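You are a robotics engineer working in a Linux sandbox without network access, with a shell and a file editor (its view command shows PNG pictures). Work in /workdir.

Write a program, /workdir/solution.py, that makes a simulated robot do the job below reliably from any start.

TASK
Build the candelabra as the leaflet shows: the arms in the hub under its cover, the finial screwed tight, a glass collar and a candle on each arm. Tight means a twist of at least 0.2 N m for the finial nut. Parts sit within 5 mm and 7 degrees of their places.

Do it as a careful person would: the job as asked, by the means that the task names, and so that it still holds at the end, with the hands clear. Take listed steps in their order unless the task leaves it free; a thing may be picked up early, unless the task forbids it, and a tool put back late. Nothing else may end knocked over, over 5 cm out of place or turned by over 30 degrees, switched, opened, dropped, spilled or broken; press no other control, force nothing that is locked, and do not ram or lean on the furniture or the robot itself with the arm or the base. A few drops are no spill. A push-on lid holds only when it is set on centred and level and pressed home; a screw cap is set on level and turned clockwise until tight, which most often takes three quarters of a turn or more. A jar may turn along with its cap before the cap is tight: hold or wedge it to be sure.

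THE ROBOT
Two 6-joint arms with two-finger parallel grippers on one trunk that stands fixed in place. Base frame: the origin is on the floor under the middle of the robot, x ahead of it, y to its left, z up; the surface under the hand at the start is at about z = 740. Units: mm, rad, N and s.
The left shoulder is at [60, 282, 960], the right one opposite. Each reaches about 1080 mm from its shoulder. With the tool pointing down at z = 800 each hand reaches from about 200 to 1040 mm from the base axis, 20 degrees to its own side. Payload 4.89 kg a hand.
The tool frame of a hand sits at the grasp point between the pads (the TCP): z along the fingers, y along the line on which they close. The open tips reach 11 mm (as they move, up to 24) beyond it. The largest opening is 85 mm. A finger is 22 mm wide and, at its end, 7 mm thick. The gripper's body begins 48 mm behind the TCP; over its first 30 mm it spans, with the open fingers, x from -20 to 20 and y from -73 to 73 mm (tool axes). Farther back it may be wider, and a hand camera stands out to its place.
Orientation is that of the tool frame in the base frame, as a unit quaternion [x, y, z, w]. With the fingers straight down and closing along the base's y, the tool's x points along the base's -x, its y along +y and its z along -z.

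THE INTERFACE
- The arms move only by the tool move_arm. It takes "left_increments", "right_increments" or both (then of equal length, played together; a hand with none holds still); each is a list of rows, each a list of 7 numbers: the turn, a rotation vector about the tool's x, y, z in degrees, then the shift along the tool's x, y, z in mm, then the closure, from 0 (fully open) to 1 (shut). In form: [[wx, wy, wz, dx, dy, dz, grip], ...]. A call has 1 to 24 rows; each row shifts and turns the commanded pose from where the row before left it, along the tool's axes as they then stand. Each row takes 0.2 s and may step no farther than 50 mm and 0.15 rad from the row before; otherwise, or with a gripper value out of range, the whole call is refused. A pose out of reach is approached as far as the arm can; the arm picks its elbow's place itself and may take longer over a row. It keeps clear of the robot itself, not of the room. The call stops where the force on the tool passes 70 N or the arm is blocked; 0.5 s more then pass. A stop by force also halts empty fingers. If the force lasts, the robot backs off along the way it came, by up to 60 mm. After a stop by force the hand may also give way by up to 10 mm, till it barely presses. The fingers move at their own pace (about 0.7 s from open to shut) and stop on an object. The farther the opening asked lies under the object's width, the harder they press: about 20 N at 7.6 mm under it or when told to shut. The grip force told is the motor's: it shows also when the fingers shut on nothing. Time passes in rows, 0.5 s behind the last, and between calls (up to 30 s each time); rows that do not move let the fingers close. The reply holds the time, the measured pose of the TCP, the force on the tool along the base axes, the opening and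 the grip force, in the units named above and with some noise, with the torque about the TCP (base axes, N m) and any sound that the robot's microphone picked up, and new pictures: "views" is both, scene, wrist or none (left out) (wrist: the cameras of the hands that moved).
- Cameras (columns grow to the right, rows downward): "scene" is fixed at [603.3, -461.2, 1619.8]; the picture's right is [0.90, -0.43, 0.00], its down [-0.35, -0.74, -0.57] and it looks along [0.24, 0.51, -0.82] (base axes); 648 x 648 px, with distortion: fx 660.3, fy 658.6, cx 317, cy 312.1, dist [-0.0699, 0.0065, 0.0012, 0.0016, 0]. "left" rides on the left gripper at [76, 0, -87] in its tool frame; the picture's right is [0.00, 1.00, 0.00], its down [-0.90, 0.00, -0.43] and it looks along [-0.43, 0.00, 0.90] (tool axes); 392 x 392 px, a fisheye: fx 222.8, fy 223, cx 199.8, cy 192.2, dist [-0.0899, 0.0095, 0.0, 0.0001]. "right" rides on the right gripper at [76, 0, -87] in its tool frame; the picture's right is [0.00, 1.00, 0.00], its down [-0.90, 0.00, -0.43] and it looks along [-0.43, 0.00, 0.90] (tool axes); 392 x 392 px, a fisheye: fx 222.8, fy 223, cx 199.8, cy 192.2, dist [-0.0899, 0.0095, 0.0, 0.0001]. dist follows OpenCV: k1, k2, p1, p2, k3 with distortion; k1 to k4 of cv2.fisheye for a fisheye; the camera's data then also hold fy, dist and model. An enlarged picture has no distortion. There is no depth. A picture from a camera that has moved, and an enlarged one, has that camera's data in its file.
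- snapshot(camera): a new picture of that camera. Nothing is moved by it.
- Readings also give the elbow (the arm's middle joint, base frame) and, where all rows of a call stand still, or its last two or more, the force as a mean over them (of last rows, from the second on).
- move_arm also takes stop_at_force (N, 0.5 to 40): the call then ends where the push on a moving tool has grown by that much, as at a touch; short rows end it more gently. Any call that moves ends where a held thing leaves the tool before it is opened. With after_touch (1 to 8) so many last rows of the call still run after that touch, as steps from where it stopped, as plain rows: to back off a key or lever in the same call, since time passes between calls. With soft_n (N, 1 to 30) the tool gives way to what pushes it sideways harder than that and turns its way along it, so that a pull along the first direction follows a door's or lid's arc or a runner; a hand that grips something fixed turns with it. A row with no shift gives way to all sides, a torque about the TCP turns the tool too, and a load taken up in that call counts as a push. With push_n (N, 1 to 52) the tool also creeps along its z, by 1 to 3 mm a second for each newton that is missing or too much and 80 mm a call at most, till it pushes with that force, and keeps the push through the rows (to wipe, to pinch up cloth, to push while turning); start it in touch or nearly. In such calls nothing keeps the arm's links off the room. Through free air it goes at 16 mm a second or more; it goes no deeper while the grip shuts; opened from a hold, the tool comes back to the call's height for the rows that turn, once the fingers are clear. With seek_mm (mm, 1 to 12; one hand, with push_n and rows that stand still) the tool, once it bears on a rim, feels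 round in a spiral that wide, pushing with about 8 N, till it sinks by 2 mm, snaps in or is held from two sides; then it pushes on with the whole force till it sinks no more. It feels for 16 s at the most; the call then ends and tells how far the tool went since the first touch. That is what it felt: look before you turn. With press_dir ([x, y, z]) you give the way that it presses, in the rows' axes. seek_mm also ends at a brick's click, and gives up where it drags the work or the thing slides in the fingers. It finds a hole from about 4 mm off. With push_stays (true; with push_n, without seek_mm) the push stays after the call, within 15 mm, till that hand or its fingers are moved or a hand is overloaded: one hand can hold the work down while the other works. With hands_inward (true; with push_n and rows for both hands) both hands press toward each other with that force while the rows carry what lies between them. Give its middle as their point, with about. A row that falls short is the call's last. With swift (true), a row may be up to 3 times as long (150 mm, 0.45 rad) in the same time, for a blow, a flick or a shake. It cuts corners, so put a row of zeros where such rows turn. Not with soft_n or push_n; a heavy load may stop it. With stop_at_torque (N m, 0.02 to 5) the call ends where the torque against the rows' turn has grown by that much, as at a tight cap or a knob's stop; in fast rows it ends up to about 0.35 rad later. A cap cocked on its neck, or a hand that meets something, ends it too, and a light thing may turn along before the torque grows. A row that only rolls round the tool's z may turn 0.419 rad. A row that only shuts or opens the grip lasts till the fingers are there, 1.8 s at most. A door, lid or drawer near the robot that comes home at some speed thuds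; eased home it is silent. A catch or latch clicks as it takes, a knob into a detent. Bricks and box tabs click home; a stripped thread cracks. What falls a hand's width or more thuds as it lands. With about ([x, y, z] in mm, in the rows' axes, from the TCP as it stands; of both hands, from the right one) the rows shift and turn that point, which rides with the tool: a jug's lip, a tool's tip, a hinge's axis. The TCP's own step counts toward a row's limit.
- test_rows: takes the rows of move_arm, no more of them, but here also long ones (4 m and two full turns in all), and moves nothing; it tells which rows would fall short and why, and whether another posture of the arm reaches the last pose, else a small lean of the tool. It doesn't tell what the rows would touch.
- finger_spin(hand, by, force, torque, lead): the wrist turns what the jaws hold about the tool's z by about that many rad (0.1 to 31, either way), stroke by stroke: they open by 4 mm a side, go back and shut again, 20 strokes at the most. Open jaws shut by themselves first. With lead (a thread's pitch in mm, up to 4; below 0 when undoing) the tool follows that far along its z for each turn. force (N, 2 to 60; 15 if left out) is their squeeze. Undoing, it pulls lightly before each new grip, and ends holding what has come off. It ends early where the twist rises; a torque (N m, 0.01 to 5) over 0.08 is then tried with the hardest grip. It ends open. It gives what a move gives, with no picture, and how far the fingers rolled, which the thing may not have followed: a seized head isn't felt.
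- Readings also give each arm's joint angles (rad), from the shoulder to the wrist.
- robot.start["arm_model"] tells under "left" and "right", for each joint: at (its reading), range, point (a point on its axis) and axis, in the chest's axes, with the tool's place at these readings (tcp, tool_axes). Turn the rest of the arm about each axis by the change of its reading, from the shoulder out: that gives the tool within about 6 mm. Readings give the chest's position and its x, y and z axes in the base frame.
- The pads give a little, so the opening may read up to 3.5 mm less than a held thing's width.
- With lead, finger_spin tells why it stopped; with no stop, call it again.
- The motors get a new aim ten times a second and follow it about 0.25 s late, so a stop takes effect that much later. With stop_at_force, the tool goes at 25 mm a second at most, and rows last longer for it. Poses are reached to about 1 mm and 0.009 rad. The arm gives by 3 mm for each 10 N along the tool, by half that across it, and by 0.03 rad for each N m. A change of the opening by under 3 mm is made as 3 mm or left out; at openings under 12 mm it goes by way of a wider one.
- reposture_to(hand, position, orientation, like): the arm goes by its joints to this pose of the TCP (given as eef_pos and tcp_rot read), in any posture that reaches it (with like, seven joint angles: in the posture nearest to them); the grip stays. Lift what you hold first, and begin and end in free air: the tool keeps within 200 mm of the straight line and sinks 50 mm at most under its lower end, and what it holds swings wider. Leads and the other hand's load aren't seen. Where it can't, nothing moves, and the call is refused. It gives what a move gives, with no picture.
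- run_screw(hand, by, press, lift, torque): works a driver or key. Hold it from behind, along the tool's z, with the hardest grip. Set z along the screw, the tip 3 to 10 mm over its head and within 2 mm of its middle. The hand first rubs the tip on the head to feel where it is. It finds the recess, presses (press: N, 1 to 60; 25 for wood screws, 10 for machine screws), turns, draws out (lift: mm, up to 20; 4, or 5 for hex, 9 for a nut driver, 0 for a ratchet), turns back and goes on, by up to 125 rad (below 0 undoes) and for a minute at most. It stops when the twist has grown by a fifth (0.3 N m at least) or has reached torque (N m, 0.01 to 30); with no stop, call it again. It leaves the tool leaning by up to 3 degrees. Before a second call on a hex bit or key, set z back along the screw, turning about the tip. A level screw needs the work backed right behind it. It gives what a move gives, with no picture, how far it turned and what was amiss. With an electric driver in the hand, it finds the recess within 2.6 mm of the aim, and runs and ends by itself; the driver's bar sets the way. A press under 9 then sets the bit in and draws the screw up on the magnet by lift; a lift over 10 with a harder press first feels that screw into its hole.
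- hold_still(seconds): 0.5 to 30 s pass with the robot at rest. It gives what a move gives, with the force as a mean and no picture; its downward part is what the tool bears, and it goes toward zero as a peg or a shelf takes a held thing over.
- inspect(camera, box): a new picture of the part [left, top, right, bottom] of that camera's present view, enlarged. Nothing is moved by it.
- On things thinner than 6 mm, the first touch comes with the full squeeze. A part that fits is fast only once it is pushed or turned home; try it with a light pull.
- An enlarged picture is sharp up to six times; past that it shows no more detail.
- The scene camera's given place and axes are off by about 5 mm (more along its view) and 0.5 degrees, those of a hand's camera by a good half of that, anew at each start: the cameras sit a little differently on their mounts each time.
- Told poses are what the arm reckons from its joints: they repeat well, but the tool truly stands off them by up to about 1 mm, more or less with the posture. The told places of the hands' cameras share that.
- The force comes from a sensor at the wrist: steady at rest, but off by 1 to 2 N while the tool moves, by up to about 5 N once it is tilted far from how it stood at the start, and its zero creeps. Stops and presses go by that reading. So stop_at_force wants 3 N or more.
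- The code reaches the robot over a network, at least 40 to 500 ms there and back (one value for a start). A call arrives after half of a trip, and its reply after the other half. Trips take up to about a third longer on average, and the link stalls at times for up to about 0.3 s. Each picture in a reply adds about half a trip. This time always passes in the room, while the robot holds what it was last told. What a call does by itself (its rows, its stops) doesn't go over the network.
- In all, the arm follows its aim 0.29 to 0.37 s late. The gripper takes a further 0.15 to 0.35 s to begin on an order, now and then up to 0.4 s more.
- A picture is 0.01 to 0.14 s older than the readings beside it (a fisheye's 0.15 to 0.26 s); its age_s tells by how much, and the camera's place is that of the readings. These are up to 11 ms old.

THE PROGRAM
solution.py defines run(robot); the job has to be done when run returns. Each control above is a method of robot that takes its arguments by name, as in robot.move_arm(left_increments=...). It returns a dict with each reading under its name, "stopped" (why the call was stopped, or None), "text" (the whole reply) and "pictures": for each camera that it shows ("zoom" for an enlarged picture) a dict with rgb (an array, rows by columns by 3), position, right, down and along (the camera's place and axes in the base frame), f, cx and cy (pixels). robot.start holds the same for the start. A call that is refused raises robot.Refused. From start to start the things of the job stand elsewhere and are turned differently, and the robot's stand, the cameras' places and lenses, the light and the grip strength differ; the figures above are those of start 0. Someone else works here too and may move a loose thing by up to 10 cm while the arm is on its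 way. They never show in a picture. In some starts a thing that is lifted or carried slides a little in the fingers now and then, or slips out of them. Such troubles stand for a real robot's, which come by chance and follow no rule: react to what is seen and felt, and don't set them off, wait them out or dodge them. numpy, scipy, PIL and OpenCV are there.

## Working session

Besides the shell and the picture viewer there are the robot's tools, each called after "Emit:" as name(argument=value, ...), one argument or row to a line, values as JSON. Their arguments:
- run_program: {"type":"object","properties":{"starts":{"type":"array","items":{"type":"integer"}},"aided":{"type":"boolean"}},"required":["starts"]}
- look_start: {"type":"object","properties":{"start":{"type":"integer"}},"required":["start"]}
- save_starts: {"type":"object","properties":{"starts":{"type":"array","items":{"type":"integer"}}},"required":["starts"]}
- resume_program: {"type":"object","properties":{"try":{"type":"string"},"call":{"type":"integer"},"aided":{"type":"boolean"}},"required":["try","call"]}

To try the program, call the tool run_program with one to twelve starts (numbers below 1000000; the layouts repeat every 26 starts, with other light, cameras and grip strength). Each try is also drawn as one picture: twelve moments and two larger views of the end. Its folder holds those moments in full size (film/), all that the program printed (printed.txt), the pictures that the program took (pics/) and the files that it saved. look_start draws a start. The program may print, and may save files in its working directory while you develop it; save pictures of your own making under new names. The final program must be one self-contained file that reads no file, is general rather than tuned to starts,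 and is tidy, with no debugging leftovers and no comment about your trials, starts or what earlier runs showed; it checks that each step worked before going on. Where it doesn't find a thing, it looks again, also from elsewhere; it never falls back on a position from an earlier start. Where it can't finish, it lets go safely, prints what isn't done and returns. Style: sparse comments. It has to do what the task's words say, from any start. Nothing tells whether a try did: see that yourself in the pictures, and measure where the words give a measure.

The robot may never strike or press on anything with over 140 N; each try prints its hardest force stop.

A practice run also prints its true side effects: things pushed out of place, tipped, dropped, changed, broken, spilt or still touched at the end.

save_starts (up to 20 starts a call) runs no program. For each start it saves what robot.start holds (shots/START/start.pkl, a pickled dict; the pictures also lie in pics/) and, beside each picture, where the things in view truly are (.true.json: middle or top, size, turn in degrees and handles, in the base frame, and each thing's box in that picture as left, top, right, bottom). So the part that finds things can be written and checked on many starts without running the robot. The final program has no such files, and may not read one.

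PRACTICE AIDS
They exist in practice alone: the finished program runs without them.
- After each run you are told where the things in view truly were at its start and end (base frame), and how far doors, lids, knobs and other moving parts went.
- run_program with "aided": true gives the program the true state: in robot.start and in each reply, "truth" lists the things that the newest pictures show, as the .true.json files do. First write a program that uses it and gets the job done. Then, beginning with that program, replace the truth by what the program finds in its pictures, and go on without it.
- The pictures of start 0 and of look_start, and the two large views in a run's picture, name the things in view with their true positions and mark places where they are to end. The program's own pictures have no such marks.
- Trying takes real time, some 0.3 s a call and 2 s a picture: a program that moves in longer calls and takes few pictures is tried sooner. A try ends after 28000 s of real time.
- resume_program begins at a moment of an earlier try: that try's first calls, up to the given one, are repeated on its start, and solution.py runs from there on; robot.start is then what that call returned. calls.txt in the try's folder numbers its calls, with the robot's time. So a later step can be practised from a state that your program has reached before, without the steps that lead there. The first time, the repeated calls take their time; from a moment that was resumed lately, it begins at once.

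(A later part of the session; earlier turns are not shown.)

Emit:
run_program(
  starts=[90,91,92,93,94,95,96,97,98,99,100,101],
  aided=true,
)

```text
start 90: the program ran to its end; ended at 1580 s after 628 calls; force stops 0; side effects: none; picture: runs/032_start90/film.png
truly, at the start (base frame, mm): candelabra foot middle [854.0, 81.0, 821.0], turned -155.0 degrees; glass bead middle [660.0, 289.0, 763.0], turned 28.0 degrees; hub cover middle [724.0, -118.0, 759.0], turned 113.0 degrees; arm hub middle [881.0, 240.0, 769.0], turned -160.0 degrees; candelabra arm middle [657.0, 458.0, 753.0], turned -68.0 degrees; glass collar middle [678.0, -321.0, 756.0], turned 149.0 degrees; short candle middle [890.0, -139.0, 795.0], turned -88.0 degrees; candelabra arm middle [831.0, 401.0, 784.0], turned -93.0 degrees; glass collar middle [807.0, -217.0, 758.0], turned -88.0 degrees; short candle middle [892.0, -214.0, 795.0], turned -88.0 degrees; candelabra arm middle [916.0, 399.0, 769.0], turned 144.0 degrees; glass collar middle [772.0, -302.0, 758.0], turned 103.0 degrees; short candle middle [894.0, -289.0, 795.0], turned -88.0 degrees; finial nut middle [953.0, -106.0, 753.0], turned -125.0 degrees; parts board middle [828.0, 349.0, 754.0], turned -93.0 degrees; parts board middle [807.0, -217.0, 752.0], turned -88.0 degrees
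truly, at the end (base frame, mm): candelabra foot middle [689.0, 80.0, 821.0], turned -170.0 degrees; glass bead middle [689.0, 81.0, 803.0], turned 28.0 degrees; hub cover middle [689.0, 81.0, 878.0], turned 124.0 degrees; arm hub middle [689.0, 81.0, 847.0], turned 151.0 degrees; candelabra arm middle [657.0, 23.0, 861.0], turned -119.0 degrees; glass collar middle [788.0, 83.0, 874.0], turned -41.0 degrees; short candle middle [789.0, 83.0, 917.0], turned -100.0 degrees; candelabra arm middle [755.0, 82.0, 861.0], turned 1.0 degrees; glass collar middle [640.0, -7.0, 874.0], turned -72.0 degrees; short candle middle [636.0, 166.0, 917.0], turned -43.0 degrees; candelabra arm middle [654.0, 137.0, 861.0], turned 122.0 degrees; glass collar middle [637.0, 166.0, 874.0], turned 135.0 degrees; short candle middle [640.0, -8.0, 917.0], turned -64.0 degrees; finial nut middle [689.0, 80.0, 910.0], turned -113.0 degrees; parts board middle [828.0, 349.0, 754.0], turned -93.0 degrees
Trying again, as the arm does not seem to sit in its place.
Trying again, as the candle slipped out of the fingers.
Trying again, as the candle slipped out of the fingers.
BUILT 14 2600s

start 91: the program ran to its end; ended at 1697 s after 619 calls; force stops 0; side effects: none; picture: runs/032_start91/film.png
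truly, at the start (base frame, mm): candelabra foot middle [896.0, 114.0, 821.0], turned 173.0 degrees; glass bead middle [721.0, 417.0, 771.0], turned -50.0 degrees; hub cover middle [698.0, -40.0, 759.0], turned -52.0 degrees; arm hub middle [857.0, 393.0, 769.0], turned -179.0 degrees; candelabra arm middle [697.0, 541.0, 777.0], turned -85.0 degrees; glass collar middle [731.0, -287.0, 755.0], turned 119.0 degrees; short candle middle [895.0, -80.0, 795.0], turned -90.0 degrees; candelabra arm middle [803.0, 502.0, 771.0], turned -119.0 degrees; glass collar middle [810.0, -155.0, 758.0], turned -90.0 degrees; short candle middle [895.0, -155.0, 795.0], turned -90.0 degrees; candelabra arm middle [1012.0, 526.0, 753.0], turned 106.0 degrees; glass collar middle [810.0, -240.0, 758.0], turned -90.0 degrees; short candle middle [895.0, -230.0, 795.0], turned -90.0 degrees; finial nut middle [799.0, -4.0, 750.0], turned 113.0 degrees; parts board middle [825.0, 429.0, 754.0], turned -85.0 degrees; parts board middle [810.0, -155.0, 752.0], turned -90.0 degrees
truly, at the end (base frame, mm): candelabra foot middle [688.0, 172.0, 821.0], turned -172.0 degrees; glass bead middle [688.0, 171.0, 803.0], turned -66.0 degrees; hub cover middle [687.0, 171.0, 878.0], turned 23.0 degrees; arm hub middle [688.0, 172.0, 847.0], turned 152.0 degrees; candelabra arm middle [754.0, 174.0, 861.0], turned 2.0 degrees; glass collar middle [787.0, 176.0, 874.0], turned -105.0 degrees; short candle middle [789.0, 176.0, 917.0], turned -118.0 degrees; candelabra arm middle [652.0, 228.0, 861.0], turned 123.0 degrees; glass collar middle [640.0, 84.0, 874.0], turned -73.0 degrees; short candle middle [633.0, 257.0, 917.0], turned -73.0 degrees; candelabra arm middle [657.0, 114.0, 861.0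], turned -118.0 degrees; glass collar middle [634.0, 255.0, 874.0], turned -89.0 degrees; short candle middle [641.0, 83.0, 917.0], turned -58.0 degrees; finial nut middle [688.0, 172.0, 910.0], turned -126.0 degrees; parts board middle [825.0, 429.0, 754.0], turned -85.0 degrees
Trying again, as the arm slipped out of the fingers.
Trying again, as the arm slipped out of the fingers.
Trying again, as the finial slipped out of the fingers.
BUILT 14 2740s

start 92: the program ran to its end; ended at 1754 s after 726 calls; force stops 0; side effects: none; picture: runs/032_start92/film.png
truly, at the start (base frame, mm): candelabra foot middle [870.0, 96.0, 821.0], turned -139.0 degrees; glass bead middle [896.0, 506.0, 771.0], turned 170.0 degrees; hub cover middle [658.0, -220.0, 759.0], turned 20.0 degrees; arm hub middle [883.0, 311.0, 767.0], turned -105.0 degrees; candelabra arm middle [727.0, 474.0, 784.0], turned -83.0 degrees; glass collar middle [776.0, -68.0, 758.0], turned -91.0 degrees; short candle middle [861.0, -79.0, 795.0], turned -91.0 degrees; candelabra arm middle [806.0, 484.0, 784.0], turned -83.0 degrees; glass collar middle [775.0, -153.0, 758.0], turned -91.0 degrees; short candle middle [860.0, -154.0, 795.0], turned -91.0 degrees; candelabra arm middle [620.0, 412.0, 750.0], turned -25.0 degrees; glass collar middle [774.0, -238.0, 758.0], turned -91.0 degrees; short candle middle [859.0, -229.0, 795.0], turned -91.0 degrees; finial nut middle [958.0, -249.0, 753.0], turned 133.0 degrees; parts board middle [775.0, -153.0, 752.0], turned -91.0 degrees
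truly, at the end (base frame, mm): candelabra foot middle [686.0, 120.0, 821.0], turned -124.0 degrees; glass bead middle [686.0, 120.0, 803.0], turned 126.0 degrees; hub cover middle [686.0, 120.0, 878.0], turned 50.0 degrees; arm hub middle [686.0, 120.0, 847.0], turned -92.0 degrees; candelabra arm middle [752.0, 118.0, 861.0], turned -2.0 degrees; glass collar middle [632.0, 36.0, 874.0], turned -76.0 degrees; short candle middle [632.0, 35.0, 917.0], turned -85.0 degrees; candelabra arm middle [655.0, 179.0, 861.0], turned 118.0 degrees; glass collar middle [639.0, 209.0, 874.0], turned -51.0 degrees; short candle middle [639.0, 211.0, 917.0], turned 64.0 degrees; candelabra arm middle [651.0, 64.0, 861.0], turned -122.0 degrees; glass collar middle [785.0, 116.0, 874.0], turned -17.0 degrees; short candle middle [787.0, 116.0, 917.0], turned -70.0 degrees; finial nut middle [686.0, 120.0, 910.0], turned 95.0 degrees; parts board middle [812.0, 433.0, 754.0], turned -83.0 degrees
Trying again, as the arm slipped out of the fingers.
Trying again, as the fingers did not close well on the finial.
Trying again, as the collar slipped out of the fingers.
Trying again, as the collar slipped out of the fingers.
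Trying again, as the candle slipped out of the fingers.
BUILT 14 2815s

start 93: the program ran to its end; ended at 1495 s after 656 calls; force stops 0; side effects: none; picture: runs/032_start93/film.png
truly, at the start (base frame, mm): candelabra foot middle [884.0, 165.0, 821.0], turned 114.0 degrees; glass bead middle [677.0, 340.0, 764.0], turned -109.0 degrees; hub cover middle [671.0, -12.0, 756.0], turned -85.0 degrees; arm hub middle [857.0, 369.0, 766.0], turned 156.0 degrees; candelabra arm middle [648.0, 485.0, 758.0], turned -62.0 degrees; glass collar middle [788.0, 25.0, 755.0], turned 39.0 degrees; short candle middle [895.0, -30.0, 795.0], turned -90.0 degrees; candelabra arm middle [781.0, 545.0, 784.0], turned -80.0 degrees; glass collar middle [785.0, -112.0, 758.0], turned -176.0 degrees; short candle middle [895.0, -105.0, 795.0], turned -90.0 degrees; candelabra arm middle [961.0, 585.0, 753.0], turned 122.0 degrees; glass collar middle [810.0, -190.0, 758.0], turned -90.0 degrees; short candle middle [895.0, -180.0, 795.0], turned -90.0 degrees; finial nut middle [961.0, -221.0, 753.0], turned 119.0 degrees; parts board middle [810.0, -105.0, 752.0], turned -90.0 degrees; parts board middle [790.0, 495.0, 754.0], turned -80.0 degrees
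truly, at the end (base frame, mm): candelabra foot middle [689.0, 171.0, 821.0], turned 129.0 degrees; glass bead middle [688.0, 170.0, 803.0], turned -109.0 degrees; hub cover middle [688.0, 171.0, 878.0], turned -70.0 degrees; arm hub middle [689.0, 171.0, 847.0], turned 150.0 degrees; candelabra arm middle [656.0, 228.0, 861.0], turned 120.0 degrees; glass collar middle [789.0, 171.0, 874.0], turned 42.0 degrees; short candle middle [639.0, 83.0, 917.0], turned -84.0 degrees; candelabra arm middle [755.0, 171.0, 861.0], turned 0.0 degrees; glass collar middle [638.0, 257.0, 874.0], turned -164.0 degrees; short candle middle [638.0, 258.0, 917.0], turned -75.0 degrees; candelabra arm middle [656.0, 114.0, 861.0], turned -120.0 degrees; glass collar middle [638.0, 84.0, 874.0], turned -59.0 degrees; short candle middle [789.0, 171.0, 917.0], turned -134.0 degrees; finial nut middle [689.0, 171.0, 910.0], turned -52.0 degrees; parts board middle [790.0, 495.0, 754.0], turned -80.0 degrees
Trying again, as the hub slipped out of the fingers.
Trying again, as the arm slipped out of the fingers.
Trying again, as the fingers did not close well on the collar.
Trying again, as the candle slipped out of the fingers.
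BUILT 14 2544s

start 94: the program ran to its end; ended at 1499 s after 625 calls; force stops 0; side effects: none; picture: runs/032_start94/film.png
truly, at the start (base frame, mm): candelabra foot middle [878.0, 111.0, 821.0], turned -140.0 degrees; glass bead middle [776.0, 246.0, 764.0], turned -19.0 degrees; hub cover middle [713.0, -62.0, 759.0], turned 135.0 degrees; arm hub middle [877.0, 297.0, 769.0], turned -131.0 degrees; candelabra arm middle [655.0, 459.0, 756.0], turned 140.0 degrees; glass collar middle [828.0, -51.0, 758.0], turned -27.0 degrees; short candle middle [906.0, -76.0, 795.0], turned -91.0 degrees; candelabra arm middle [798.0, 450.0, 761.0], turned 110.0 degrees; glass collar middle [819.0, -150.0, 758.0], turned -91.0 degrees; short candle middle [904.0, -151.0, 795.0], turned -91.0 degrees; candelabra arm middle [976.0, 572.0, 753.0], turned -34.0 degrees; glass collar middle [837.0, -257.0, 758.0], turned 4.0 degrees; short candle middle [903.0, -226.0, 795.0], turned -91.0 degrees; finial nut middle [663.0, -236.0, 753.0], turned -10.0 degrees; parts board middle [818.0, 414.0, 754.0], turned -92.0 degrees; parts board middle [819.0, -150.0, 752.0], turned -91.0 degrees
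truly, at the end (base frame, mm): candelabra foot middle [685.0, 100.0, 821.0], turned -125.0 degrees; glass bead middle [685.0, 100.0, 803.0], turned 6.0 degrees; hub cover middle [686.0, 100.0, 878.0], turned 149.0 degrees; arm hub middle [685.0, 100.0, 847.0], turned -89.0 degrees; candelabra arm middle [752.0, 101.0, 861.0], turned 1.0 degrees; glass collar middle [634.0, 185.0, 874.0], turned -11.0 degrees; short candle middle [638.0, 11.0, 917.0], turned -43.0 degrees; candelabra arm middle [651.0, 156.0, 861.0], turned 122.0 degrees; glass collar middle [785.0, 102.0, 874.0], turned -44.0 degrees; short candle middle [632.0, 186.0, 917.0], turned -57.0 degrees; candelabra arm middle [654.0, 42.0, 861.0], turned -118.0 degrees; glass collar middle [638.0, 13.0, 874.0], turned 20.0 degrees; short candle middle [786.0, 102.0, 917.0], turned -131.0 degrees; finial nut middle [685.0, 100.0, 910.0], turned -119.0 degrees; parts board middle [818.0, 414.0, 754.0], turned -92.0 degrees
Trying again, as the finial slipped out of the fingers.
Trying again, as the candle slipped out of the fingers.
BUILT 14 2518s

start 95: the program ran to its end; ended at 1655 s after 674 calls; force stops 0; side effects: none; picture: runs/032_start95/film.png
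truly, at the start (base frame, mm): candelabra foot middle [857.0, 57.0, 821.0], turned -43.0 degrees; glass bead middle [955.0, 422.0, 763.0], turned 109.0 degrees; hub cover middle [737.0, -77.0, 759.0], turned 89.0 degrees; arm hub middle [890.0, 289.0, 769.0], turned -131.0 degrees; candelabra arm middle [625.0, 454.0, 750.0], turned -18.0 degrees; glass collar middle [679.0, -272.0, 758.0], turned -48.0 degrees; short candle middle [885.0, -132.0, 795.0], turned -102.0 degrees; candelabra arm middle [810.0, 416.0, 784.0], turned -90.0 degrees; glass collar middle [801.0, -194.0, 758.0], turned -29.0 degrees; short candle middle [870.0, -205.0, 795.0], turned -102.0 degrees; candelabra arm middle [756.0, 199.0, 753.0], turned 156.0 degrees; glass collar middle [778.0, -297.0, 758.0], turned -44.0 degrees; short candle middle [855.0, -279.0, 795.0], turned -102.0 degrees; finial nut middle [733.0, -157.0, 761.0], turned -25.0 degrees; parts board middle [787.0, -188.0, 752.0], turned -102.0 degrees
truly, at the end (base frame, mm): candelabra foot middle [687.0, 51.0, 821.0], turned -57.0 degrees; glass bead middle [686.0, 52.0, 803.0], turned 54.0 degrees; hub cover middle [686.0, 52.0, 878.0], turned 104.0 degrees; arm hub middle [687.0, 52.0, 847.0], turned 153.0 degrees; candelabra arm middle [651.0, 107.0, 861.0], turned 123.0 degrees; glass collar middle [786.0, 56.0, 874.0], turned -15.0 degrees; short candle middle [641.0, -39.0, 917.0], turned -68.0 degrees; candelabra arm middle [753.0, 55.0, 861.0], turned 3.0 degrees; glass collar middle [641.0, -38.0, 874.0], turned -13.0 degrees; short candle middle [631.0, 135.0, 917.0], turned -68.0 degrees; candelabra arm middle [657.0, -7.0, 861.0], turned -117.0 degrees; glass collar middle [632.0, 135.0, 874.0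], turned -10.0 degrees; short candle middle [788.0, 57.0, 917.0], turned -83.0 degrees; finial nut middle [687.0, 51.0, 910.0], turned 131.0 degrees; parts board middle [810.0, 365.0, 754.0], turned -90.0 degrees
Trying again, as the bead slipped out of the fingers.
Trying again, as the arm slipped out of the fingers.
Trying again, as the arm slipped out of the fingers.
Trying again, as the collar slipped out of the fingers.
BUILT 14 2875s

start 96: the program ran to its end; ended at 1696 s after 640 calls; force stops 0; side effects: none; picture: runs/032_start96/film.png
truly, at the start (base frame, mm): candelabra foot middle [869.0, -32.0, 821.0], turned 111.0 degrees; glass bead middle [958.0, 337.0, 763.0], turned -77.0 degrees; hub cover middle [671.0, -308.0, 759.0], turned -56.0 degrees; arm hub middle [925.0, 201.0, 767.0], turned -42.0 degrees; candelabra arm middle [706.0, 193.0, 756.0], turned -43.0 degrees; glass collar middle [964.0, -333.0, 750.0], turned -17.0 degrees; short candle middle [866.0, -193.0, 795.0], turned -84.0 degrees; candelabra arm middle [728.0, 355.0, 761.0], turned -102.0 degrees; glass collar middle [789.0, -276.0, 758.0], turned -84.0 degrees; short candle middle [874.0, -267.0, 795.0], turned -84.0 degrees; candelabra arm middle [886.0, 377.0, 784.0], turned -92.0 degrees; glass collar middle [798.0, -361.0, 758.0], turned -84.0 degrees; short candle middle [882.0, -342.0, 795.0], turned -84.0 degrees; finial nut middle [737.0, -374.0, 761.0], turned 155.0 degrees; parts board middle [789.0, -276.0, 752.0], turned -84.0 degrees; parts board middle [805.0, 328.0, 754.0], turned -92.0 degrees
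truly, at the end (base frame, mm): candelabra foot middle [686.0, -50.0, 821.0], turned 126.0 degrees; glass bead middle [687.0, -51.0, 803.0], turned -106.0 degrees; hub cover middle [686.0, -50.0, 878.0], turned -42.0 degrees; arm hub middle [686.0, -51.0, 847.0], turned -89.0 degrees; candelabra arm middle [653.0, 6.0, 861.0], turned 120.0 degrees; glass collar middle [637.0, -139.0, 874.0], turned 13.0 degrees; short candle middle [787.0, -50.0, 917.0], turned -74.0 degrees; candelabra arm middle [654.0, -109.0, 861.0], turned -119.0 degrees; glass collar middle [786.0, -50.0, 874.0], turned -68.0 degrees; short candle middle [636.0, 36.0, 917.0], turned -53.0 degrees; candelabra arm middle [752.0, -50.0, 861.0], turned 1.0 degrees; glass collar middle [635.0, 35.0, 874.0], turned -53.0 degrees; short candle middle [638.0, -139.0, 917.0], turned -75.0 degrees; finial nut middle [686.0, -50.0, 910.0], turned 135.0 degrees; parts board middle [805.0, 328.0, 754.0], turned -92.0 degrees
Trying again, as the hub slipped out of the fingers.
Trying again, as the fingers did not close well on the finial.
Trying again, as the candle slipped out of the fingers.
BUILT 14 2705s

start 97: the program ran to its end; ended at 1720 s after 693 calls; force stops 0; side effects: none; picture: runs/032_start97/film.png
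truly, at the start (base frame, mm): candelabra foot middle [867.0, 251.0, 821.0], turned -118.0 degrees; glass bead middle [660.0, 428.0, 763.0], turned 126.0 degrees; hub cover middle [656.0, -143.0, 759.0], turned 101.0 degrees; arm hub middle [855.0, 483.0, 769.0], turned 76.0 degrees; candelabra arm middle [703.0, 631.0, 777.0], turned -33.0 degrees; glass collar middle [964.0, -145.0, 750.0], turned 86.0 degrees; short candle middle [874.0, -1.0, 795.0], turned -96.0 degrees; candelabra arm middle [809.0, 620.0, 777.0], turned -76.0 degrees; glass collar middle [791.0, -65.0, 758.0], turned -9.0 degrees; short candle middle [865.0, -76.0, 795.0], turned -96.0 degrees; candelabra arm middle [963.0, 534.0, 758.0], turned 20.0 degrees; glass collar middle [771.0, -151.0, 758.0], turned -96.0 degrees; short candle middle [857.0, -151.0, 795.0], turned -96.0 degrees; finial nut middle [643.0, 49.0, 750.0], turned 164.0 degrees; parts board middle [781.0, -67.0, 752.0], turned -96.0 degrees; parts board middle [822.0, 501.0, 754.0], turned -94.0 degrees
truly, at the end (base frame, mm): candelabra foot middle [686.0, 229.0, 821.0], turned -119.0 degrees; glass bead middle [686.0, 230.0, 803.0], turned 110.0 degrees; hub cover middle [686.0, 229.0, 878.0], turned 137.0 degrees; arm hub middle [686.0, 229.0, 847.0], turned 30.0 degrees; candelabra arm middle [752.0, 230.0, 861.0], turned 0.0 degrees; glass collar middle [636.0, 143.0, 874.0], turned 116.0 degrees; short candle middle [635.0, 142.0, 917.0], turned -96.0 degrees; candelabra arm middle [653.0, 286.0, 861.0], turned 120.0 degrees; glass collar middle [635.0, 316.0, 874.0], turned -2.0 degrees; short candle middle [635.0, 316.0, 917.0], turned -25.0 degrees; candelabra arm middle [653.0, 172.0, 861.0], turned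 -120.0 degrees; glass collar middle [787.0, 229.0, 874.0], turned -70.0 degrees; short candle middle [787.0, 230.0, 917.0], turned -127.0 degrees; finial nut middle [686.0, 229.0, 910.0], turned -97.0 degrees; parts board middle [822.0, 501.0, 754.0], turned -94.0 degrees
Trying again, as the foot slipped out of the fingers.
Trying again, as the hub slipped out of the fingers.
Trying again, as the finial slipped out of the fingers.
Trying again, as the collar slipped out of the fingers.
Trying again, as the candle slipped out of the fingers.
BUILT 14 2856s

start 98: the program ran to its end; ended at 1680 s after 677 calls; force stops 0; side effects: none; picture: runs/032_start98/film.png
truly, at the start (base frame, mm): candelabra foot middle [880.0, 94.0, 821.0], turned -147.0 degrees; glass bead middle [700.0, 363.0, 771.0], turned 156.0 degrees; hub cover middle [734.0, -260.0, 759.0], turned 140.0 degrees; arm hub middle [814.0, 316.0, 769.0], turned 100.0 degrees; candelabra arm middle [707.0, 457.0, 758.0], turned -27.0 degrees; glass collar middle [705.0, -93.0, 757.0], turned -12.0 degrees; short candle middle [920.0, -95.0, 795.0], turned -96.0 degrees; candelabra arm middle [823.0, 464.0, 784.0], turned -95.0 degrees; glass collar middle [828.0, -162.0, 758.0], turned -96.0 degrees; short candle middle [913.0, -170.0, 795.0], turned -96.0 degrees; candelabra arm middle [885.0, 433.0, 761.0], turned 138.0 degrees; glass collar middle [820.0, -246.0, 758.0], turned -96.0 degrees; short candle middle [906.0, -244.0, 795.0], turned -96.0 degrees; finial nut middle [975.0, -164.0, 753.0], turned -54.0 degrees; parts board middle [821.0, 413.0, 754.0], turned -94.0 degrees; parts board middle [828.0, -162.0, 752.0], turned -96.0 degrees
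truly, at the end (base frame, mm): candelabra foot middle [685.0, 121.0, 821.0], turned -132.0 degrees; glass bead middle [685.0, 121.0, 803.0], turned 126.0 degrees; hub cover middle [685.0, 121.0, 878.0], turned 170.0 degrees; arm hub middle [686.0, 121.0, 847.0], turned 32.0 degrees; candelabra arm middle [650.0, 176.0, 861.0], turned 123.0 degrees; glass collar middle [785.0, 125.0, 874.0], turned -65.0 degrees; short candle middle [639.0, 31.0, 917.0], turned -94.0 degrees; candelabra arm middle [752.0, 123.0, 861.0], turned 2.0 degrees; glass collar middle [639.0, 33.0, 874.0], turned -77.0 degrees; short candle middle [631.0, 205.0, 917.0], turned -62.0 degrees; candelabra arm middle [655.0, 62.0, 861.0], turned -118.0 degrees; glass collar middle [632.0, 205.0, 874.0], turned -64.0 degrees; short candle middle [786.0, 124.0, 917.0], turned -87.0 degrees; finial nut middle [685.0, 121.0, 910.0], turned 77.0 degrees; parts board middle [821.0, 413.0, 754.0], turned -94.0 degrees
Trying again, as the hub slipped out of the fingers.
Trying again, as the arm slipped out of the fingers.
Trying again, as the collar slipped out of the fingers.
BUILT 14 2841s

start 99: the program ran to its end; ended at 1513 s after 627 calls; force stops 0; side effects: none; picture: runs/032_start99/film.png
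truly, at the start (base frame, mm): candelabra foot middle [884.0, 90.0, 821.0], turned 83.0 degrees; glass bead middle [700.0, 368.0, 771.0], turned 44.0 degrees; hub cover middle [657.0, -86.0, 759.0], turned 16.0 degrees; arm hub middle [880.0, 320.0, 769.0], turned 51.0 degrees; candelabra arm middle [718.0, 499.0, 777.0], turned 24.0 degrees; glass collar middle [721.0, -282.0, 757.0], turned -27.0 degrees; short candle middle [862.0, -57.0, 795.0], turned -81.0 degrees; candelabra arm middle [828.0, 471.0, 784.0], turned -104.0 degrees; glass collar middle [790.0, -145.0, 758.0], turned -81.0 degrees; short candle middle [874.0, -131.0, 795.0], turned -81.0 degrees; candelabra arm middle [922.0, 402.0, 777.0], turned -174.0 degrees; glass collar middle [814.0, -223.0, 758.0], turned 134.0 degrees; short candle middle [886.0, -205.0, 795.0], turned -81.0 degrees; finial nut middle [787.0, -48.0, 761.0], turned -53.0 degrees; parts board middle [815.0, 421.0, 754.0], turned -104.0 degrees; parts board middle [790.0, -145.0, 752.0], turned -81.0 degrees
truly, at the end (base frame, mm): candelabra foot middle [687.0, 129.0, 821.0], turned 69.0 degrees; glass bead middle [686.0, 130.0, 803.0], turned 29.0 degrees; hub cover middle [687.0, 129.0, 878.0], turned 31.0 degrees; arm hub middle [687.0, 129.0, 847.0], turned 27.0 degrees; candelabra arm middle [752.0, 126.0, 861.0], turned -3.0 degrees; glass collar middle [786.0, 125.0, 874.0], turned 69.0 degrees; short candle middle [787.0, 125.0, 917.0], turned -69.0 degrees; candelabra arm middle [656.0, 188.0, 861.0], turned 117.0 degrees; glass collar middle [640.0, 219.0, 874.0], turned -39.0 degrees; short candle middle [640.0, 219.0, 917.0], turned -68.0 degrees; candelabra arm middle [651.0, 74.0, 861.0], turned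 -123.0 degrees; glass collar middle [633.0, 45.0, 874.0], turned 168.0 degrees; short candle middle [632.0, 44.0, 917.0], turned -54.0 degrees; finial nut middle [687.0, 129.0, 910.0], turned -80.0 degrees; parts board middle [815.0, 421.0, 754.0], turned -104.0 degrees
Trying again, as the hub slipped out of the fingers.
Trying again, as the arm slipped out of the fingers.
Trying again, as the collar slipped out of the fingers.
BUILT 14 2584s

start 100: the program ran to its end; ended at 2062 s after 831 calls; force stops 0; side effects: none; picture: runs/032_start100/film.png
truly, at the start (base frame, mm): candelabra foot middle [881.0, -5.0, 821.0], turned -12.0 degrees; glass bead middle [905.0, 284.0, 771.0], turned 172.0 degrees; hub cover middle [753.0, -164.0, 759.0], turned 99.0 degrees; arm hub middle [965.0, 335.0, 761.0], turned -168.0 degrees; candelabra arm middle [840.0, 235.0, 758.0], turned 71.0 degrees; glass collar middle [965.0, -206.0, 750.0], turned -148.0 degrees; short candle middle [878.0, -204.0, 795.0], turned -95.0 degrees; candelabra arm middle [777.0, 387.0, 784.0], turned -79.0 degrees; glass collar middle [786.0, -270.0, 758.0], turned -95.0 degrees; short candle middle [871.0, -278.0, 795.0], turned -95.0 degrees; candelabra arm middle [843.0, 437.0, 775.0], turned -61.0 degrees; glass collar middle [778.0, -355.0, 758.0], turned -95.0 degrees; short candle middle [864.0, -353.0, 795.0], turned -95.0 degrees; finial nut middle [651.0, -361.0, 761.0], turned 143.0 degrees; parts board middle [786.0, -270.0, 752.0], turned -95.0 degrees
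truly, at the end (base frame, mm): candelabra foot middle [732.0, -32.0, 821.0], turned 3.0 degrees; glass bead middle [731.0, -32.0, 803.0], turned 68.0 degrees; hub cover middle [733.0, -32.0, 878.0], turned 119.0 degrees; arm hub middle [732.0, -33.0, 847.0], turned 153.0 degrees; candelabra arm middle [703.0, -92.0, 861.0], turned -117.0 degrees; glass collar middle [687.0, -122.0, 874.0], turned -159.0 degrees; short candle middle [708.0, -105.0, 748.0], turned -134.0 degrees; candelabra arm middle [696.0, 22.0, 861.0], turned 123.0 degrees; glass collar middle [677.0, 51.0, 874.0], turned -61.0 degrees; short candle middle [676.0, 51.0, 917.0], turned 118.0 degrees; candelabra arm middle [798.0, -29.0, 861.0], turned 3.0 degrees; glass collar middle [832.0, -28.0, 874.0], turned -77.0 degrees; short candle middle [833.0, -27.0, 917.0], turned -72.0 degrees; finial nut middle [732.0, -32.0, 910.0], turned 179.0 degrees; parts board middle [786.0, -270.0, 752.0], turned -95.0 degrees; parts board middle [787.0, 337.0, 754.0], turned -79.0 degrees
Trying again, as the bead slipped out of the fingers.
Trying again, as the foot was not where it had been.
Trying again, as the arm slipped out of the fingers.
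Trying again, as the fingers met something on the way to the arm.
Trying again, as the arm slipped out of the fingers.
Trying again, as the arm slipped out of the fingers.
Trying again, as the candle slipped out of the fingers.
Trying again, as the candle slipped out of the fingers.
Trying again, as the candle slipped out of the fingers.
Trying again, as no candle can be grasped.
Trying again, as no candle can be grasped.
Trying again, as no candle can be grasped.
halted at 13 3284s

start 101: the program ran to its end; ended at 6 s after 3 calls; force stops 0; side effects: none; picture: runs/032_start101/film.png
truly, at the start (base frame, mm): candelabra foot middle [834.0, 114.0, 821.0], turned 125.0 degrees; glass bead middle [957.0, 521.0, 763.0], turned 24.0 degrees; hub cover middle [707.0, -289.0, 756.0], turned -32.0 degrees; arm hub middle [932.0, 285.0, 767.0], turned 140.0 degrees; candelabra arm middle [771.0, 333.0, 761.0], turned 29.0 degrees; glass collar middle [704.0, -112.0, 758.0], turned 75.0 degrees; short candle middle [895.0, -80.0, 795.0], turned -90.0 degrees; candelabra arm middle [796.0, 426.0, 761.0], turned 41.0 degrees; glass collar middle [810.0, -155.0, 758.0], turned -90.0 degrees; short candle middle [895.0, -155.0, 795.0], turned -90.0 degrees; candelabra arm middle [890.0, 466.0, 784.0], turned -90.0 degrees; glass collar middle [823.0, -259.0, 758.0], turned 116.0 degrees; short candle middle [895.0, -230.0, 795.0], turned -90.0 degrees; finial nut middle [960.0, -156.0, 753.0], turned 132.0 degrees; parts board middle [810.0, -155.0, 752.0], turned -90.0 degrees
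truly, at the end (base frame, mm): candelabra foot middle [834.0, 114.0, 821.0], turned 125.0 degrees; glass bead middle [957.0, 521.0, 763.0], turned 24.0 degrees; hub cover middle [707.0, -289.0, 756.0], turned -32.0 degrees; arm hub middle [932.0, 285.0, 767.0], turned 140.0 degrees; candelabra arm middle [771.0, 333.0, 761.0], turned 29.0 degrees; glass collar middle [704.0, -112.0, 758.0], turned 75.0 degrees; short candle middle [895.0, -80.0, 795.0], turned -90.0 degrees; candelabra arm middle [796.0, 426.0, 761.0], turned 41.0 degrees; glass collar middle [810.0, -155.0, 758.0], turned -90.0 degrees; short candle middle [895.0, -155.0, 795.0], turned -90.0 degrees; candelabra arm middle [890.0, 466.0, 784.0], turned -90.0 degrees; glass collar middle [823.0, -259.0, 758.0], turned 116.0 degrees; short candle middle [895.0, -230.0, 795.0], turned -90.0 degrees; finial nut middle [960.0, -156.0, 753.0], turned 132.0 degrees
Trying again, as there is no clear way for the left arm.
Trying again, as there is no clear way for the left arm.
Trying again, as there is no clear way for the left arm.
halted at 0 9s
```

```bash
cd /workdir && ls && ls runs/032_start101 && cat runs/032_start101/printed.txt | head -50 && cat runs/032_start101/calls.txt | head -20 && cat runs/032_start101/log.txt 2>/dev/null | head -40
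```

```text
dev
m1.png
m2.png
pics
runs
shots
show_truth.py
solution.py
start0
calls.txt
film
film.png
log.txt
pics
printed.txt
solution.py
state_1.pkl
state_2.pkl
state_3.pkl
trace.txt
Trying again, as there is no clear way for the left arm.
Trying again, as there is no clear way for the left arm.
Trying again, as there is no clear way for the left arm.
halted at 0 9s
1 2.6 s move_arm
2 4.0 s move_arm
3 5.5 s move_arm
   1     4s TROUBLE there is no clear way for the left arm
   1     4s CHECKPOINT trouble 0 t= 2.60
   2     7s TROUBLE there is no clear way for the left arm
   2     7s CHECKPOINT trouble 0 t= 4.00
   3     9s TROUBLE there is no clear way for the left arm
   3     9s CHECKPOINT trouble 0 t= 5.50
```

```bash
cd /workdir && wc -l dev/*.py && cat dev/f_rig.py
```

```text
   170 dev/a_geom.py
   195 dev/b_shapes.py
    49 dev/base.py
    10 dev/build.py
   233 dev/c_parts.py
   194 dev/d_vision.py
    21 dev/digest.py
   271 dev/e_search.py
     6 dev/ed.py
    68 dev/env.py
    13 dev/exp1.py
    27 dev/exp10.py
    23 dev/exp2.py
    41 dev/exp3.py
    24 dev/exp4.py
    23 dev/exp5.py
    18 dev/exp6.py
    17 dev/exp7.py
    18 dev/exp8.py
    16 dev/exp9.py
   267 dev/f_rig.py
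    63 dev/fake.py
   263 dev/g_look.py
   193 dev/h_plan.py
   440 dev/i_job.py
    15 dev/load.py
    45 dev/mc.py
    12 dev/mont.py
    10 dev/off.py
    40 dev/old_parts.py
    22 dev/rect.py
    27 dev/reexamine.py
    19 dev/tools.py
    96 dev/z_debug.py
  2949 total


# ---------------------------------------------------------------- moving and looking

BOLD, WARY, CARRYING = range(3)


class Trouble(Exception):
    """Something went otherwise than planned; the step is taken up again from a new look."""


class Hand:
    def __init__(self, name, start):
        self.name, self.chain = name, Chain(name, start)
        self.lens = {key: start['pictures'][name][key] for key in ('f', 'fy', 'cx', 'cy', 'dist')}
        self.mount, self.closure, self.stalls = MOUNT, 0.0, 0
        self.load = self.grasp = self.other = None
        self.home = pose(DOWN, (560, self.chain.side * 470, 1080))
        self.read(start)

    def read(self, reply):
        if self.name + '_eef_pos' in reply:
            get = lambda key: np.array(reply[f'{self.name}_{key}'], float)
            self.T = pose(Rotation.from_quat(get('tcp_rot')).as_matrix(), get('eef_pos'))
            self.opening, self.force, self.torque = float(get('opening')), get('wrist_force'), get('ft_torque')
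            if self.load:
                self.load.T = self.T @ inv(self.grasp.tool)

    @property
    def joints(self):
        return self.chain.inverse(self.T)[0]

    def body(self, T=None, opening=None):
        T, opening = (self.T, self.opening) if T is None else (T, opening)
        balls = self.chain.balls(self.chain.inverse(T)[0])
        return [Thing(gripper(round(opening)), T)] + [Thing(Ball(), pose(p=p)) for p in balls]

    def strain(self, tools, margin=0.05):
        """How awkward the tool poses are: infinite out of reach."""
        slack = self.chain.inverse(tools)[1]
        cost = 3 * np.maximum(1 - slack, 0) ** 2 + (angle(tools[..., :3, 2], -EZ) / 40) ** 2
        return np.where(slack < margin, np.inf, cost)


def least_gaps(P, wanted, things):
    gaps = P[..., 2] - TABLE
    low, high = P.min((0, 1)), P.max((0, 1))
    for thing in things:
        middle, reach = thing.middle, thing.shape.reach + np.max(wanted) + 25
        if norm(np.clip(middle, low, high) - middle) < reach:
            near = np.sum((P - middle) ** 2, -1) < reach ** 2
            if near.any():
                gaps[near] = np.minimum(gaps[near], thing.distance(P[near]))
    return np.minimum((gaps - wanted).min(1), 25)


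def room(hand, tools, opening, things):
    """The gap that the arm keeps to the table and the things at each of the tool poses."""
    claw, (q, slack) = gripper(round(opening)), hand.chain.inverse(tools)
    gaps = np.minimum(least_gaps(apply(tools, claw.skin), claw.room, things),
                      least_gaps(hand.chain.balls(q), Ball.reach + 5, things))
    return np.where(slack < 0, -99, gaps)


def back(T, distance):
    return moved(T, -np.asarray(distance, float)[..., None] * T[..., :3, 2])


def above(T, distance):
    return moved(T, np.asarray(distance, float)[..., None] * EZ)


class Rig:
    """The two hands among the things on the table."""

    def __init__(self, robot):
        self.robot, self.table, self.things, self.ghosts = robot, None, [], []
        self.hands = left, right = [Hand(name, robot.start) for name in HANDS]
        left.other, right.other = right, left

    def call(self, control, **arguments):
        try:
            reply = getattr(self.robot, control)(**arguments)
        except self.robot.Refused as refusal:
            raise Trouble(f'{control} was refused: {refusal}')
        self.trace(control, arguments, reply)  #D
        for hand in self.hands:
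            hand.read(reply)
            if hand.load and hand.opening < max(hand.grasp.width - 9, 3):
                thing, hand.load, thing.lost = hand.load, None, True
                raise Trouble(f'the {thing.name} slipped out of the fingers')
        return reply

    def rest(self, seconds=0.5):
        self.call('hold_still', seconds=seconds)

    def follow(self, hand, path, **options):
        """Takes the tool through the poses, and tells why it stopped if it did."""
        for first in range(0, len(path), 24):
            poses = np.concatenate([hand.T[None], path[first:first + 24]])
            poses = np.concatenate([poses[:1], line(*poses[:2], 48, 0.145), poses[2:]])
            steps = inv(poses[:-1]) @ poses[1:]
            turns = np.degrees(Rotation.from_matrix(steps[:, :3, :3]).as_rotvec())
            rows = np.c_[turns, steps[:, :3, 3], np.full(len(steps), hand.closure)].tolist()
            for part in (rows[:-24], rows[-24:]):
                stopped = part and self.call('move_arm', **{hand.name + '_increments': part}, **options)['stopped']
                if stopped:
                    return stopped
        return None

    def glide(self, hand, T, step=25.0):
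        self.go(hand, line(hand.T, T, step, 0.1))

    def go(self, hand, path):
        stopped = self.follow(hand, path)
        if stopped or norm(hand.T[:3, 3] - path[-1, :3, 3]) > 8:
            self.rest(1.0)
            if stopped or norm(hand.T[:3, 3] - path[-1, :3, 3]) > 8:
                hand.stalls += 1
                raise Trouble(f'the {hand.name} arm did not get there: {stopped}')

    def feel(self, hand, T, force, step):
        """Goes straight toward the pose, and tells whether something stopped it."""
        return bool(self.follow(hand, line(hand.T, T, step, 0.05), stop_at_force=force))

    def grip(self, hand, opening):
        hand.closure = float(np.clip(1 - opening / 85, 0, 1))
        if abs(hand.opening - opening) > 2:
            self.call('move_arm', **{hand.name + '_increments': [[0, 0, 0, 0, 0, 0, hand.closure]]})

    def obstacles(self, hand):
        """What the hand has to keep off. The ghosts stand where a part may have been left on the candelabra."""
        things = [thing for thing in self.things if thing is not hand.load and not thing.lost]
        return things + hand.other.body() + ([] if hand.load else self.ghosts)

    def clearance(self, hand, tools, things):
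        gaps = room(hand, tools, hand.opening, things)
        if hand.load:
            gaps = np.minimum(gaps, least_gaps(apply(tools @ inv(hand.grasp.tool), hand.load.shape.skin), 0, things))
        return gaps

    def inward(self, P):
        """A step from the point away from the table's edges."""
        return np.r_[np.clip(np.clip(P[:2], *self.table + [[130], [-130]]) - P[:2], -90, 90), 0]

    def detours(self, hand, goal, care):
        """The stops of ways to the goal: none, then ever higher, then nearer the shoulder, then to all sides."""
        heights = np.arange(max(min(hand.T[2, 3], goal[2, 3]) + 30, 890) + 50 * hand.stalls, 1180, 40)
        raised = [[above(T, max(height - T[2, 3], 0)) for T in (hand.T, goal)] for height in heights]
        if care == CARRYING and norm(inward := self.inward(hand.load.middle)) > 20:
            for low in [moved(hand.T, inward + 0.7 * norm(inward) * EZ)], []:
                yield from ([*low, moved(first, inward), last] for first, last in raised[:5])
        if not hand.stalls:
            yield []
        for inward, stops in itertools.product([0] if care == CARRYING else [0, 70, 160], raised):
            yield [moved(T, inward * unit((hand.chain.base - T[:3, 3]) * [1, 1, 0])) for T in stops]
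        for shifts in () if care else np.random.default_rng(hand.stalls).normal((-30, 0, 70), 90, (60, 2, 3)):
            yield [moved(T, shift) for T, shift in zip((hand.T, goal), shifts)]

    def route(self, hand, goal):
        """Tool poses of a clear way to the goal, or None; if it can, high over the things and not off the table."""
        things, ends, skin = self.obstacles(hand), np.array([hand.T, goal]), gripper(round(hand.opening)).skin[::5]
        if hand.load:
            skin = np.r_[skin, apply(inv(hand.grasp.tool), hand.load.shape.skin[::5])]
        gaps, lows = np.maximum(self.clearance(hand, ends, things) - 1, -2), apply(ends, skin)[..., 2].min(1)
        for care in (CARRYING, WARY, BOLD)[not hand.load:]:
            point = apply(inv(hand.T), hand.load.middle) if care == CARRYING else None
            for stops in self.detours(hand, goal, care):
                q, slack = hand.chain.inverse(np.array([hand.T, *stops, goal]))
                if slack[1:].min() < 0:
                    continue
                tools = hand.chain.tour(q, 0.3, point)
                away = tools[:, None, :3, 3] - ends[:, :3, 3]
                floor = np.minimum((lows - 12 + 0.7 * norm(away[..., :2])).min(1), TALLEST)
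                if care and (apply(tools, skin)[..., 2].min(1) < floor).any():
                    continue
                if point is not None and np.abs(np.diff(hand.chain.inverse(tools)[0], axis=0)).max(initial=0) > 8:
                    continue
                wanted = np.minimum((gaps + 0.12 * bool(care) * norm(away)).min(1), 15)
                if (self.clearance(hand, tools, things) >= wanted).all():
                    self.note('route', hand.load.name, care, len(stops), *[f(apply(tools, apply(inv(hand.T), hand.load.middle)), 0) for f in (np.min, np.max)]) if hand.load else 0  #D
                    return hand.chain.tour(q, 0.45 if hand.load else 1.0, point)
        return None

    def travel(self, hand, goal):
        if norm(goal[:3, 3] - hand.T[:3, 3]) < 1 and norm(turn_between(hand.T, goal)) < 0.01:
            return
        path = self.route(hand, goal)
        if path is None and (goal is hand.home or not hand.other.load):
            if (aside := self.route(hand.other, hand.other.home)) is not None:
                self.go(hand.other, aside)
                path = self.route(hand, goal)
        if path is None:
            raise Trouble(f'there is no clear way for the {hand.name} arm')
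        self.go(hand, path)

    def park(self, hand):
        if norm(hand.T[:3, 3] - hand.home[:3, 3]) > 10:
            self.travel(hand, hand.home)

    def picture(self, hand, P, size):
        """An enlarged picture, about so many mm wide, of the point."""
        lens, q = hand.lens, apply(inv(hand.T @ hand.mount), P)
        off = np.radians(angle(q, EZ))
        off *= np.polyval([*lens['dist'][::-1], 1], off ** 2)
        centre = [lens['cx'], lens['cy']] + off * unit(q[:2]) * [lens['f'], lens['fy']]
        half = np.clip(lens['f'] * np.arctan(size / 2 / norm(q)), 33, 150)
        centre = np.clip(centre, half, 392 - half)
        reply = self.call('inspect', camera=hand.name, box=np.r_[centre - half, centre + half].tolist())
        view = View(reply['pictures']['zoom'], hand.T @ hand.mount).behind(hand.body()[:1] + hand.other.body())
        self.keep(view, hand)  #D
        return view

    def calibrate(self, hand, tool):
        """Finds how the camera sits on the hand from the look of its open pads, and tells whether it could."""
        self.travel(hand, tool)
        self.rest()
        pads, across = pad_shape(hand.opening), np.arange(-9, 10, 3)
        views = [self.picture(hand, apply(hand.T, (0, y, -8)), 60).changed(camera=MOUNT, screens=[]) for y in (45, -45)]
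        starts = pose(p=lattice(across, across, (-12, -4, 4, 12)) @ MOUNT[:3, :3].T)
        rough = [fit(pads, start, views, FINE[:4], leash(pads, pose(), 50, 0.05), 2.5) for start in starts]
        T = fit(pads, max(rough, key=lambda T: support(pads, T, views)), views, (*FINE[2:], 0.35, 0.25, 0.25), rounds=3)
        self.note('calibrated', hand.name, support(pads, T, views, 0.3), T[:3, 3], np.degrees(turn_between(pose(), T)))  #D
        if support(pads, T, views, 0.3) > 0.4 and norm(turn_between(pose(), T)) < np.radians(1.8):
            hand.mount = inv(T) @ MOUNT
        return hand.mount is not MOUNT

    def aim(self, hand, P, size, taken=(), hiding=(), slants=(0, 20, 35, 50), side=None, avoid=()):
        """Brings the camera to where it sees the point well: from the given side, or a side not yet taken."""
        distances = (215, 270) if size < 220 else (300, 360)
        looks = lattice(around(20), slants, [-60, -30, 0, 30, 60, 90, -90, 180], distances)
        R = rot(EZ, looks[:, 0]) @ rot(EY, -looks[:, 1]) @ rot(EZ, looks[:, 2]) @ rot(EY, 8) @ DOWN
        sights = rot(EZ, looks[:, 0]) @ rot(EY, -looks[:, 1]) @ -EZ
        eyes = P - looks[:, 3:] * sights
        tools = pose(R, eyes - R @ hand.mount[:3, 3])
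        q = hand.chain.inverse(tools)[0]
        cost = 0.4 * hand.strain(tools) + norm(q - hand.joints) / 90 + looks[:, 3] / 150
        if side is not None:
            cost += (angle(side, -sights) / 12) ** 2
        elif taken:
            cost += sum((np.maximum(65 - angle(eye - P, -sights), 0) / 17) ** 2 for eye in taken)
        else:
            cost += ((looks[:, 1] - 25) / 20) ** 2
        things, blocked = self.obstacles(hand) + list(avoid), []
        probes = P + 0.2 * size * np.r_[np.eye(3), -np.eye(3)[:2], [[0, 0, 0]]]
        queue = [(cost[k], k, False) for k in np.argsort(cost)[:400] if np.isfinite(cost[k])]
        self.grip(hand, 85)
        while queue and len(blocked) < 5:
            total, k, weighed = heapq.heappop(queue)
            if not weighed:
                hidden = [t.shape.covers(apply(inv(t.T), eyes[k]), apply(inv(t.T), probes)) for t in hiding]
                heapq.heappush(queue, (total + 8 * np.mean(np.any(hidden, 0)), k, True))
            elif all(norm(q[k] - q[j]) > 45 for j in blocked) and self.clearance(hand, tools[k, None], things)[0] >= 20:
                if (path := self.route(hand, tools[k])) is not None:
                    self.go(hand, path)
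                    self.rest()
                    return True
                blocked.append(k)
        return False

    def look_around(self, hand, P, size, count, taken=(), hiding=(), **wishes):
        views = []
        if not hand.other.load:
            self.park(hand.other)
        while len(views) < count and self.aim(hand, P, size, [view.eye for view in [*taken, *views]], hiding, **wishes):
            views.append(self.picture(hand, P, size))
        return views
```

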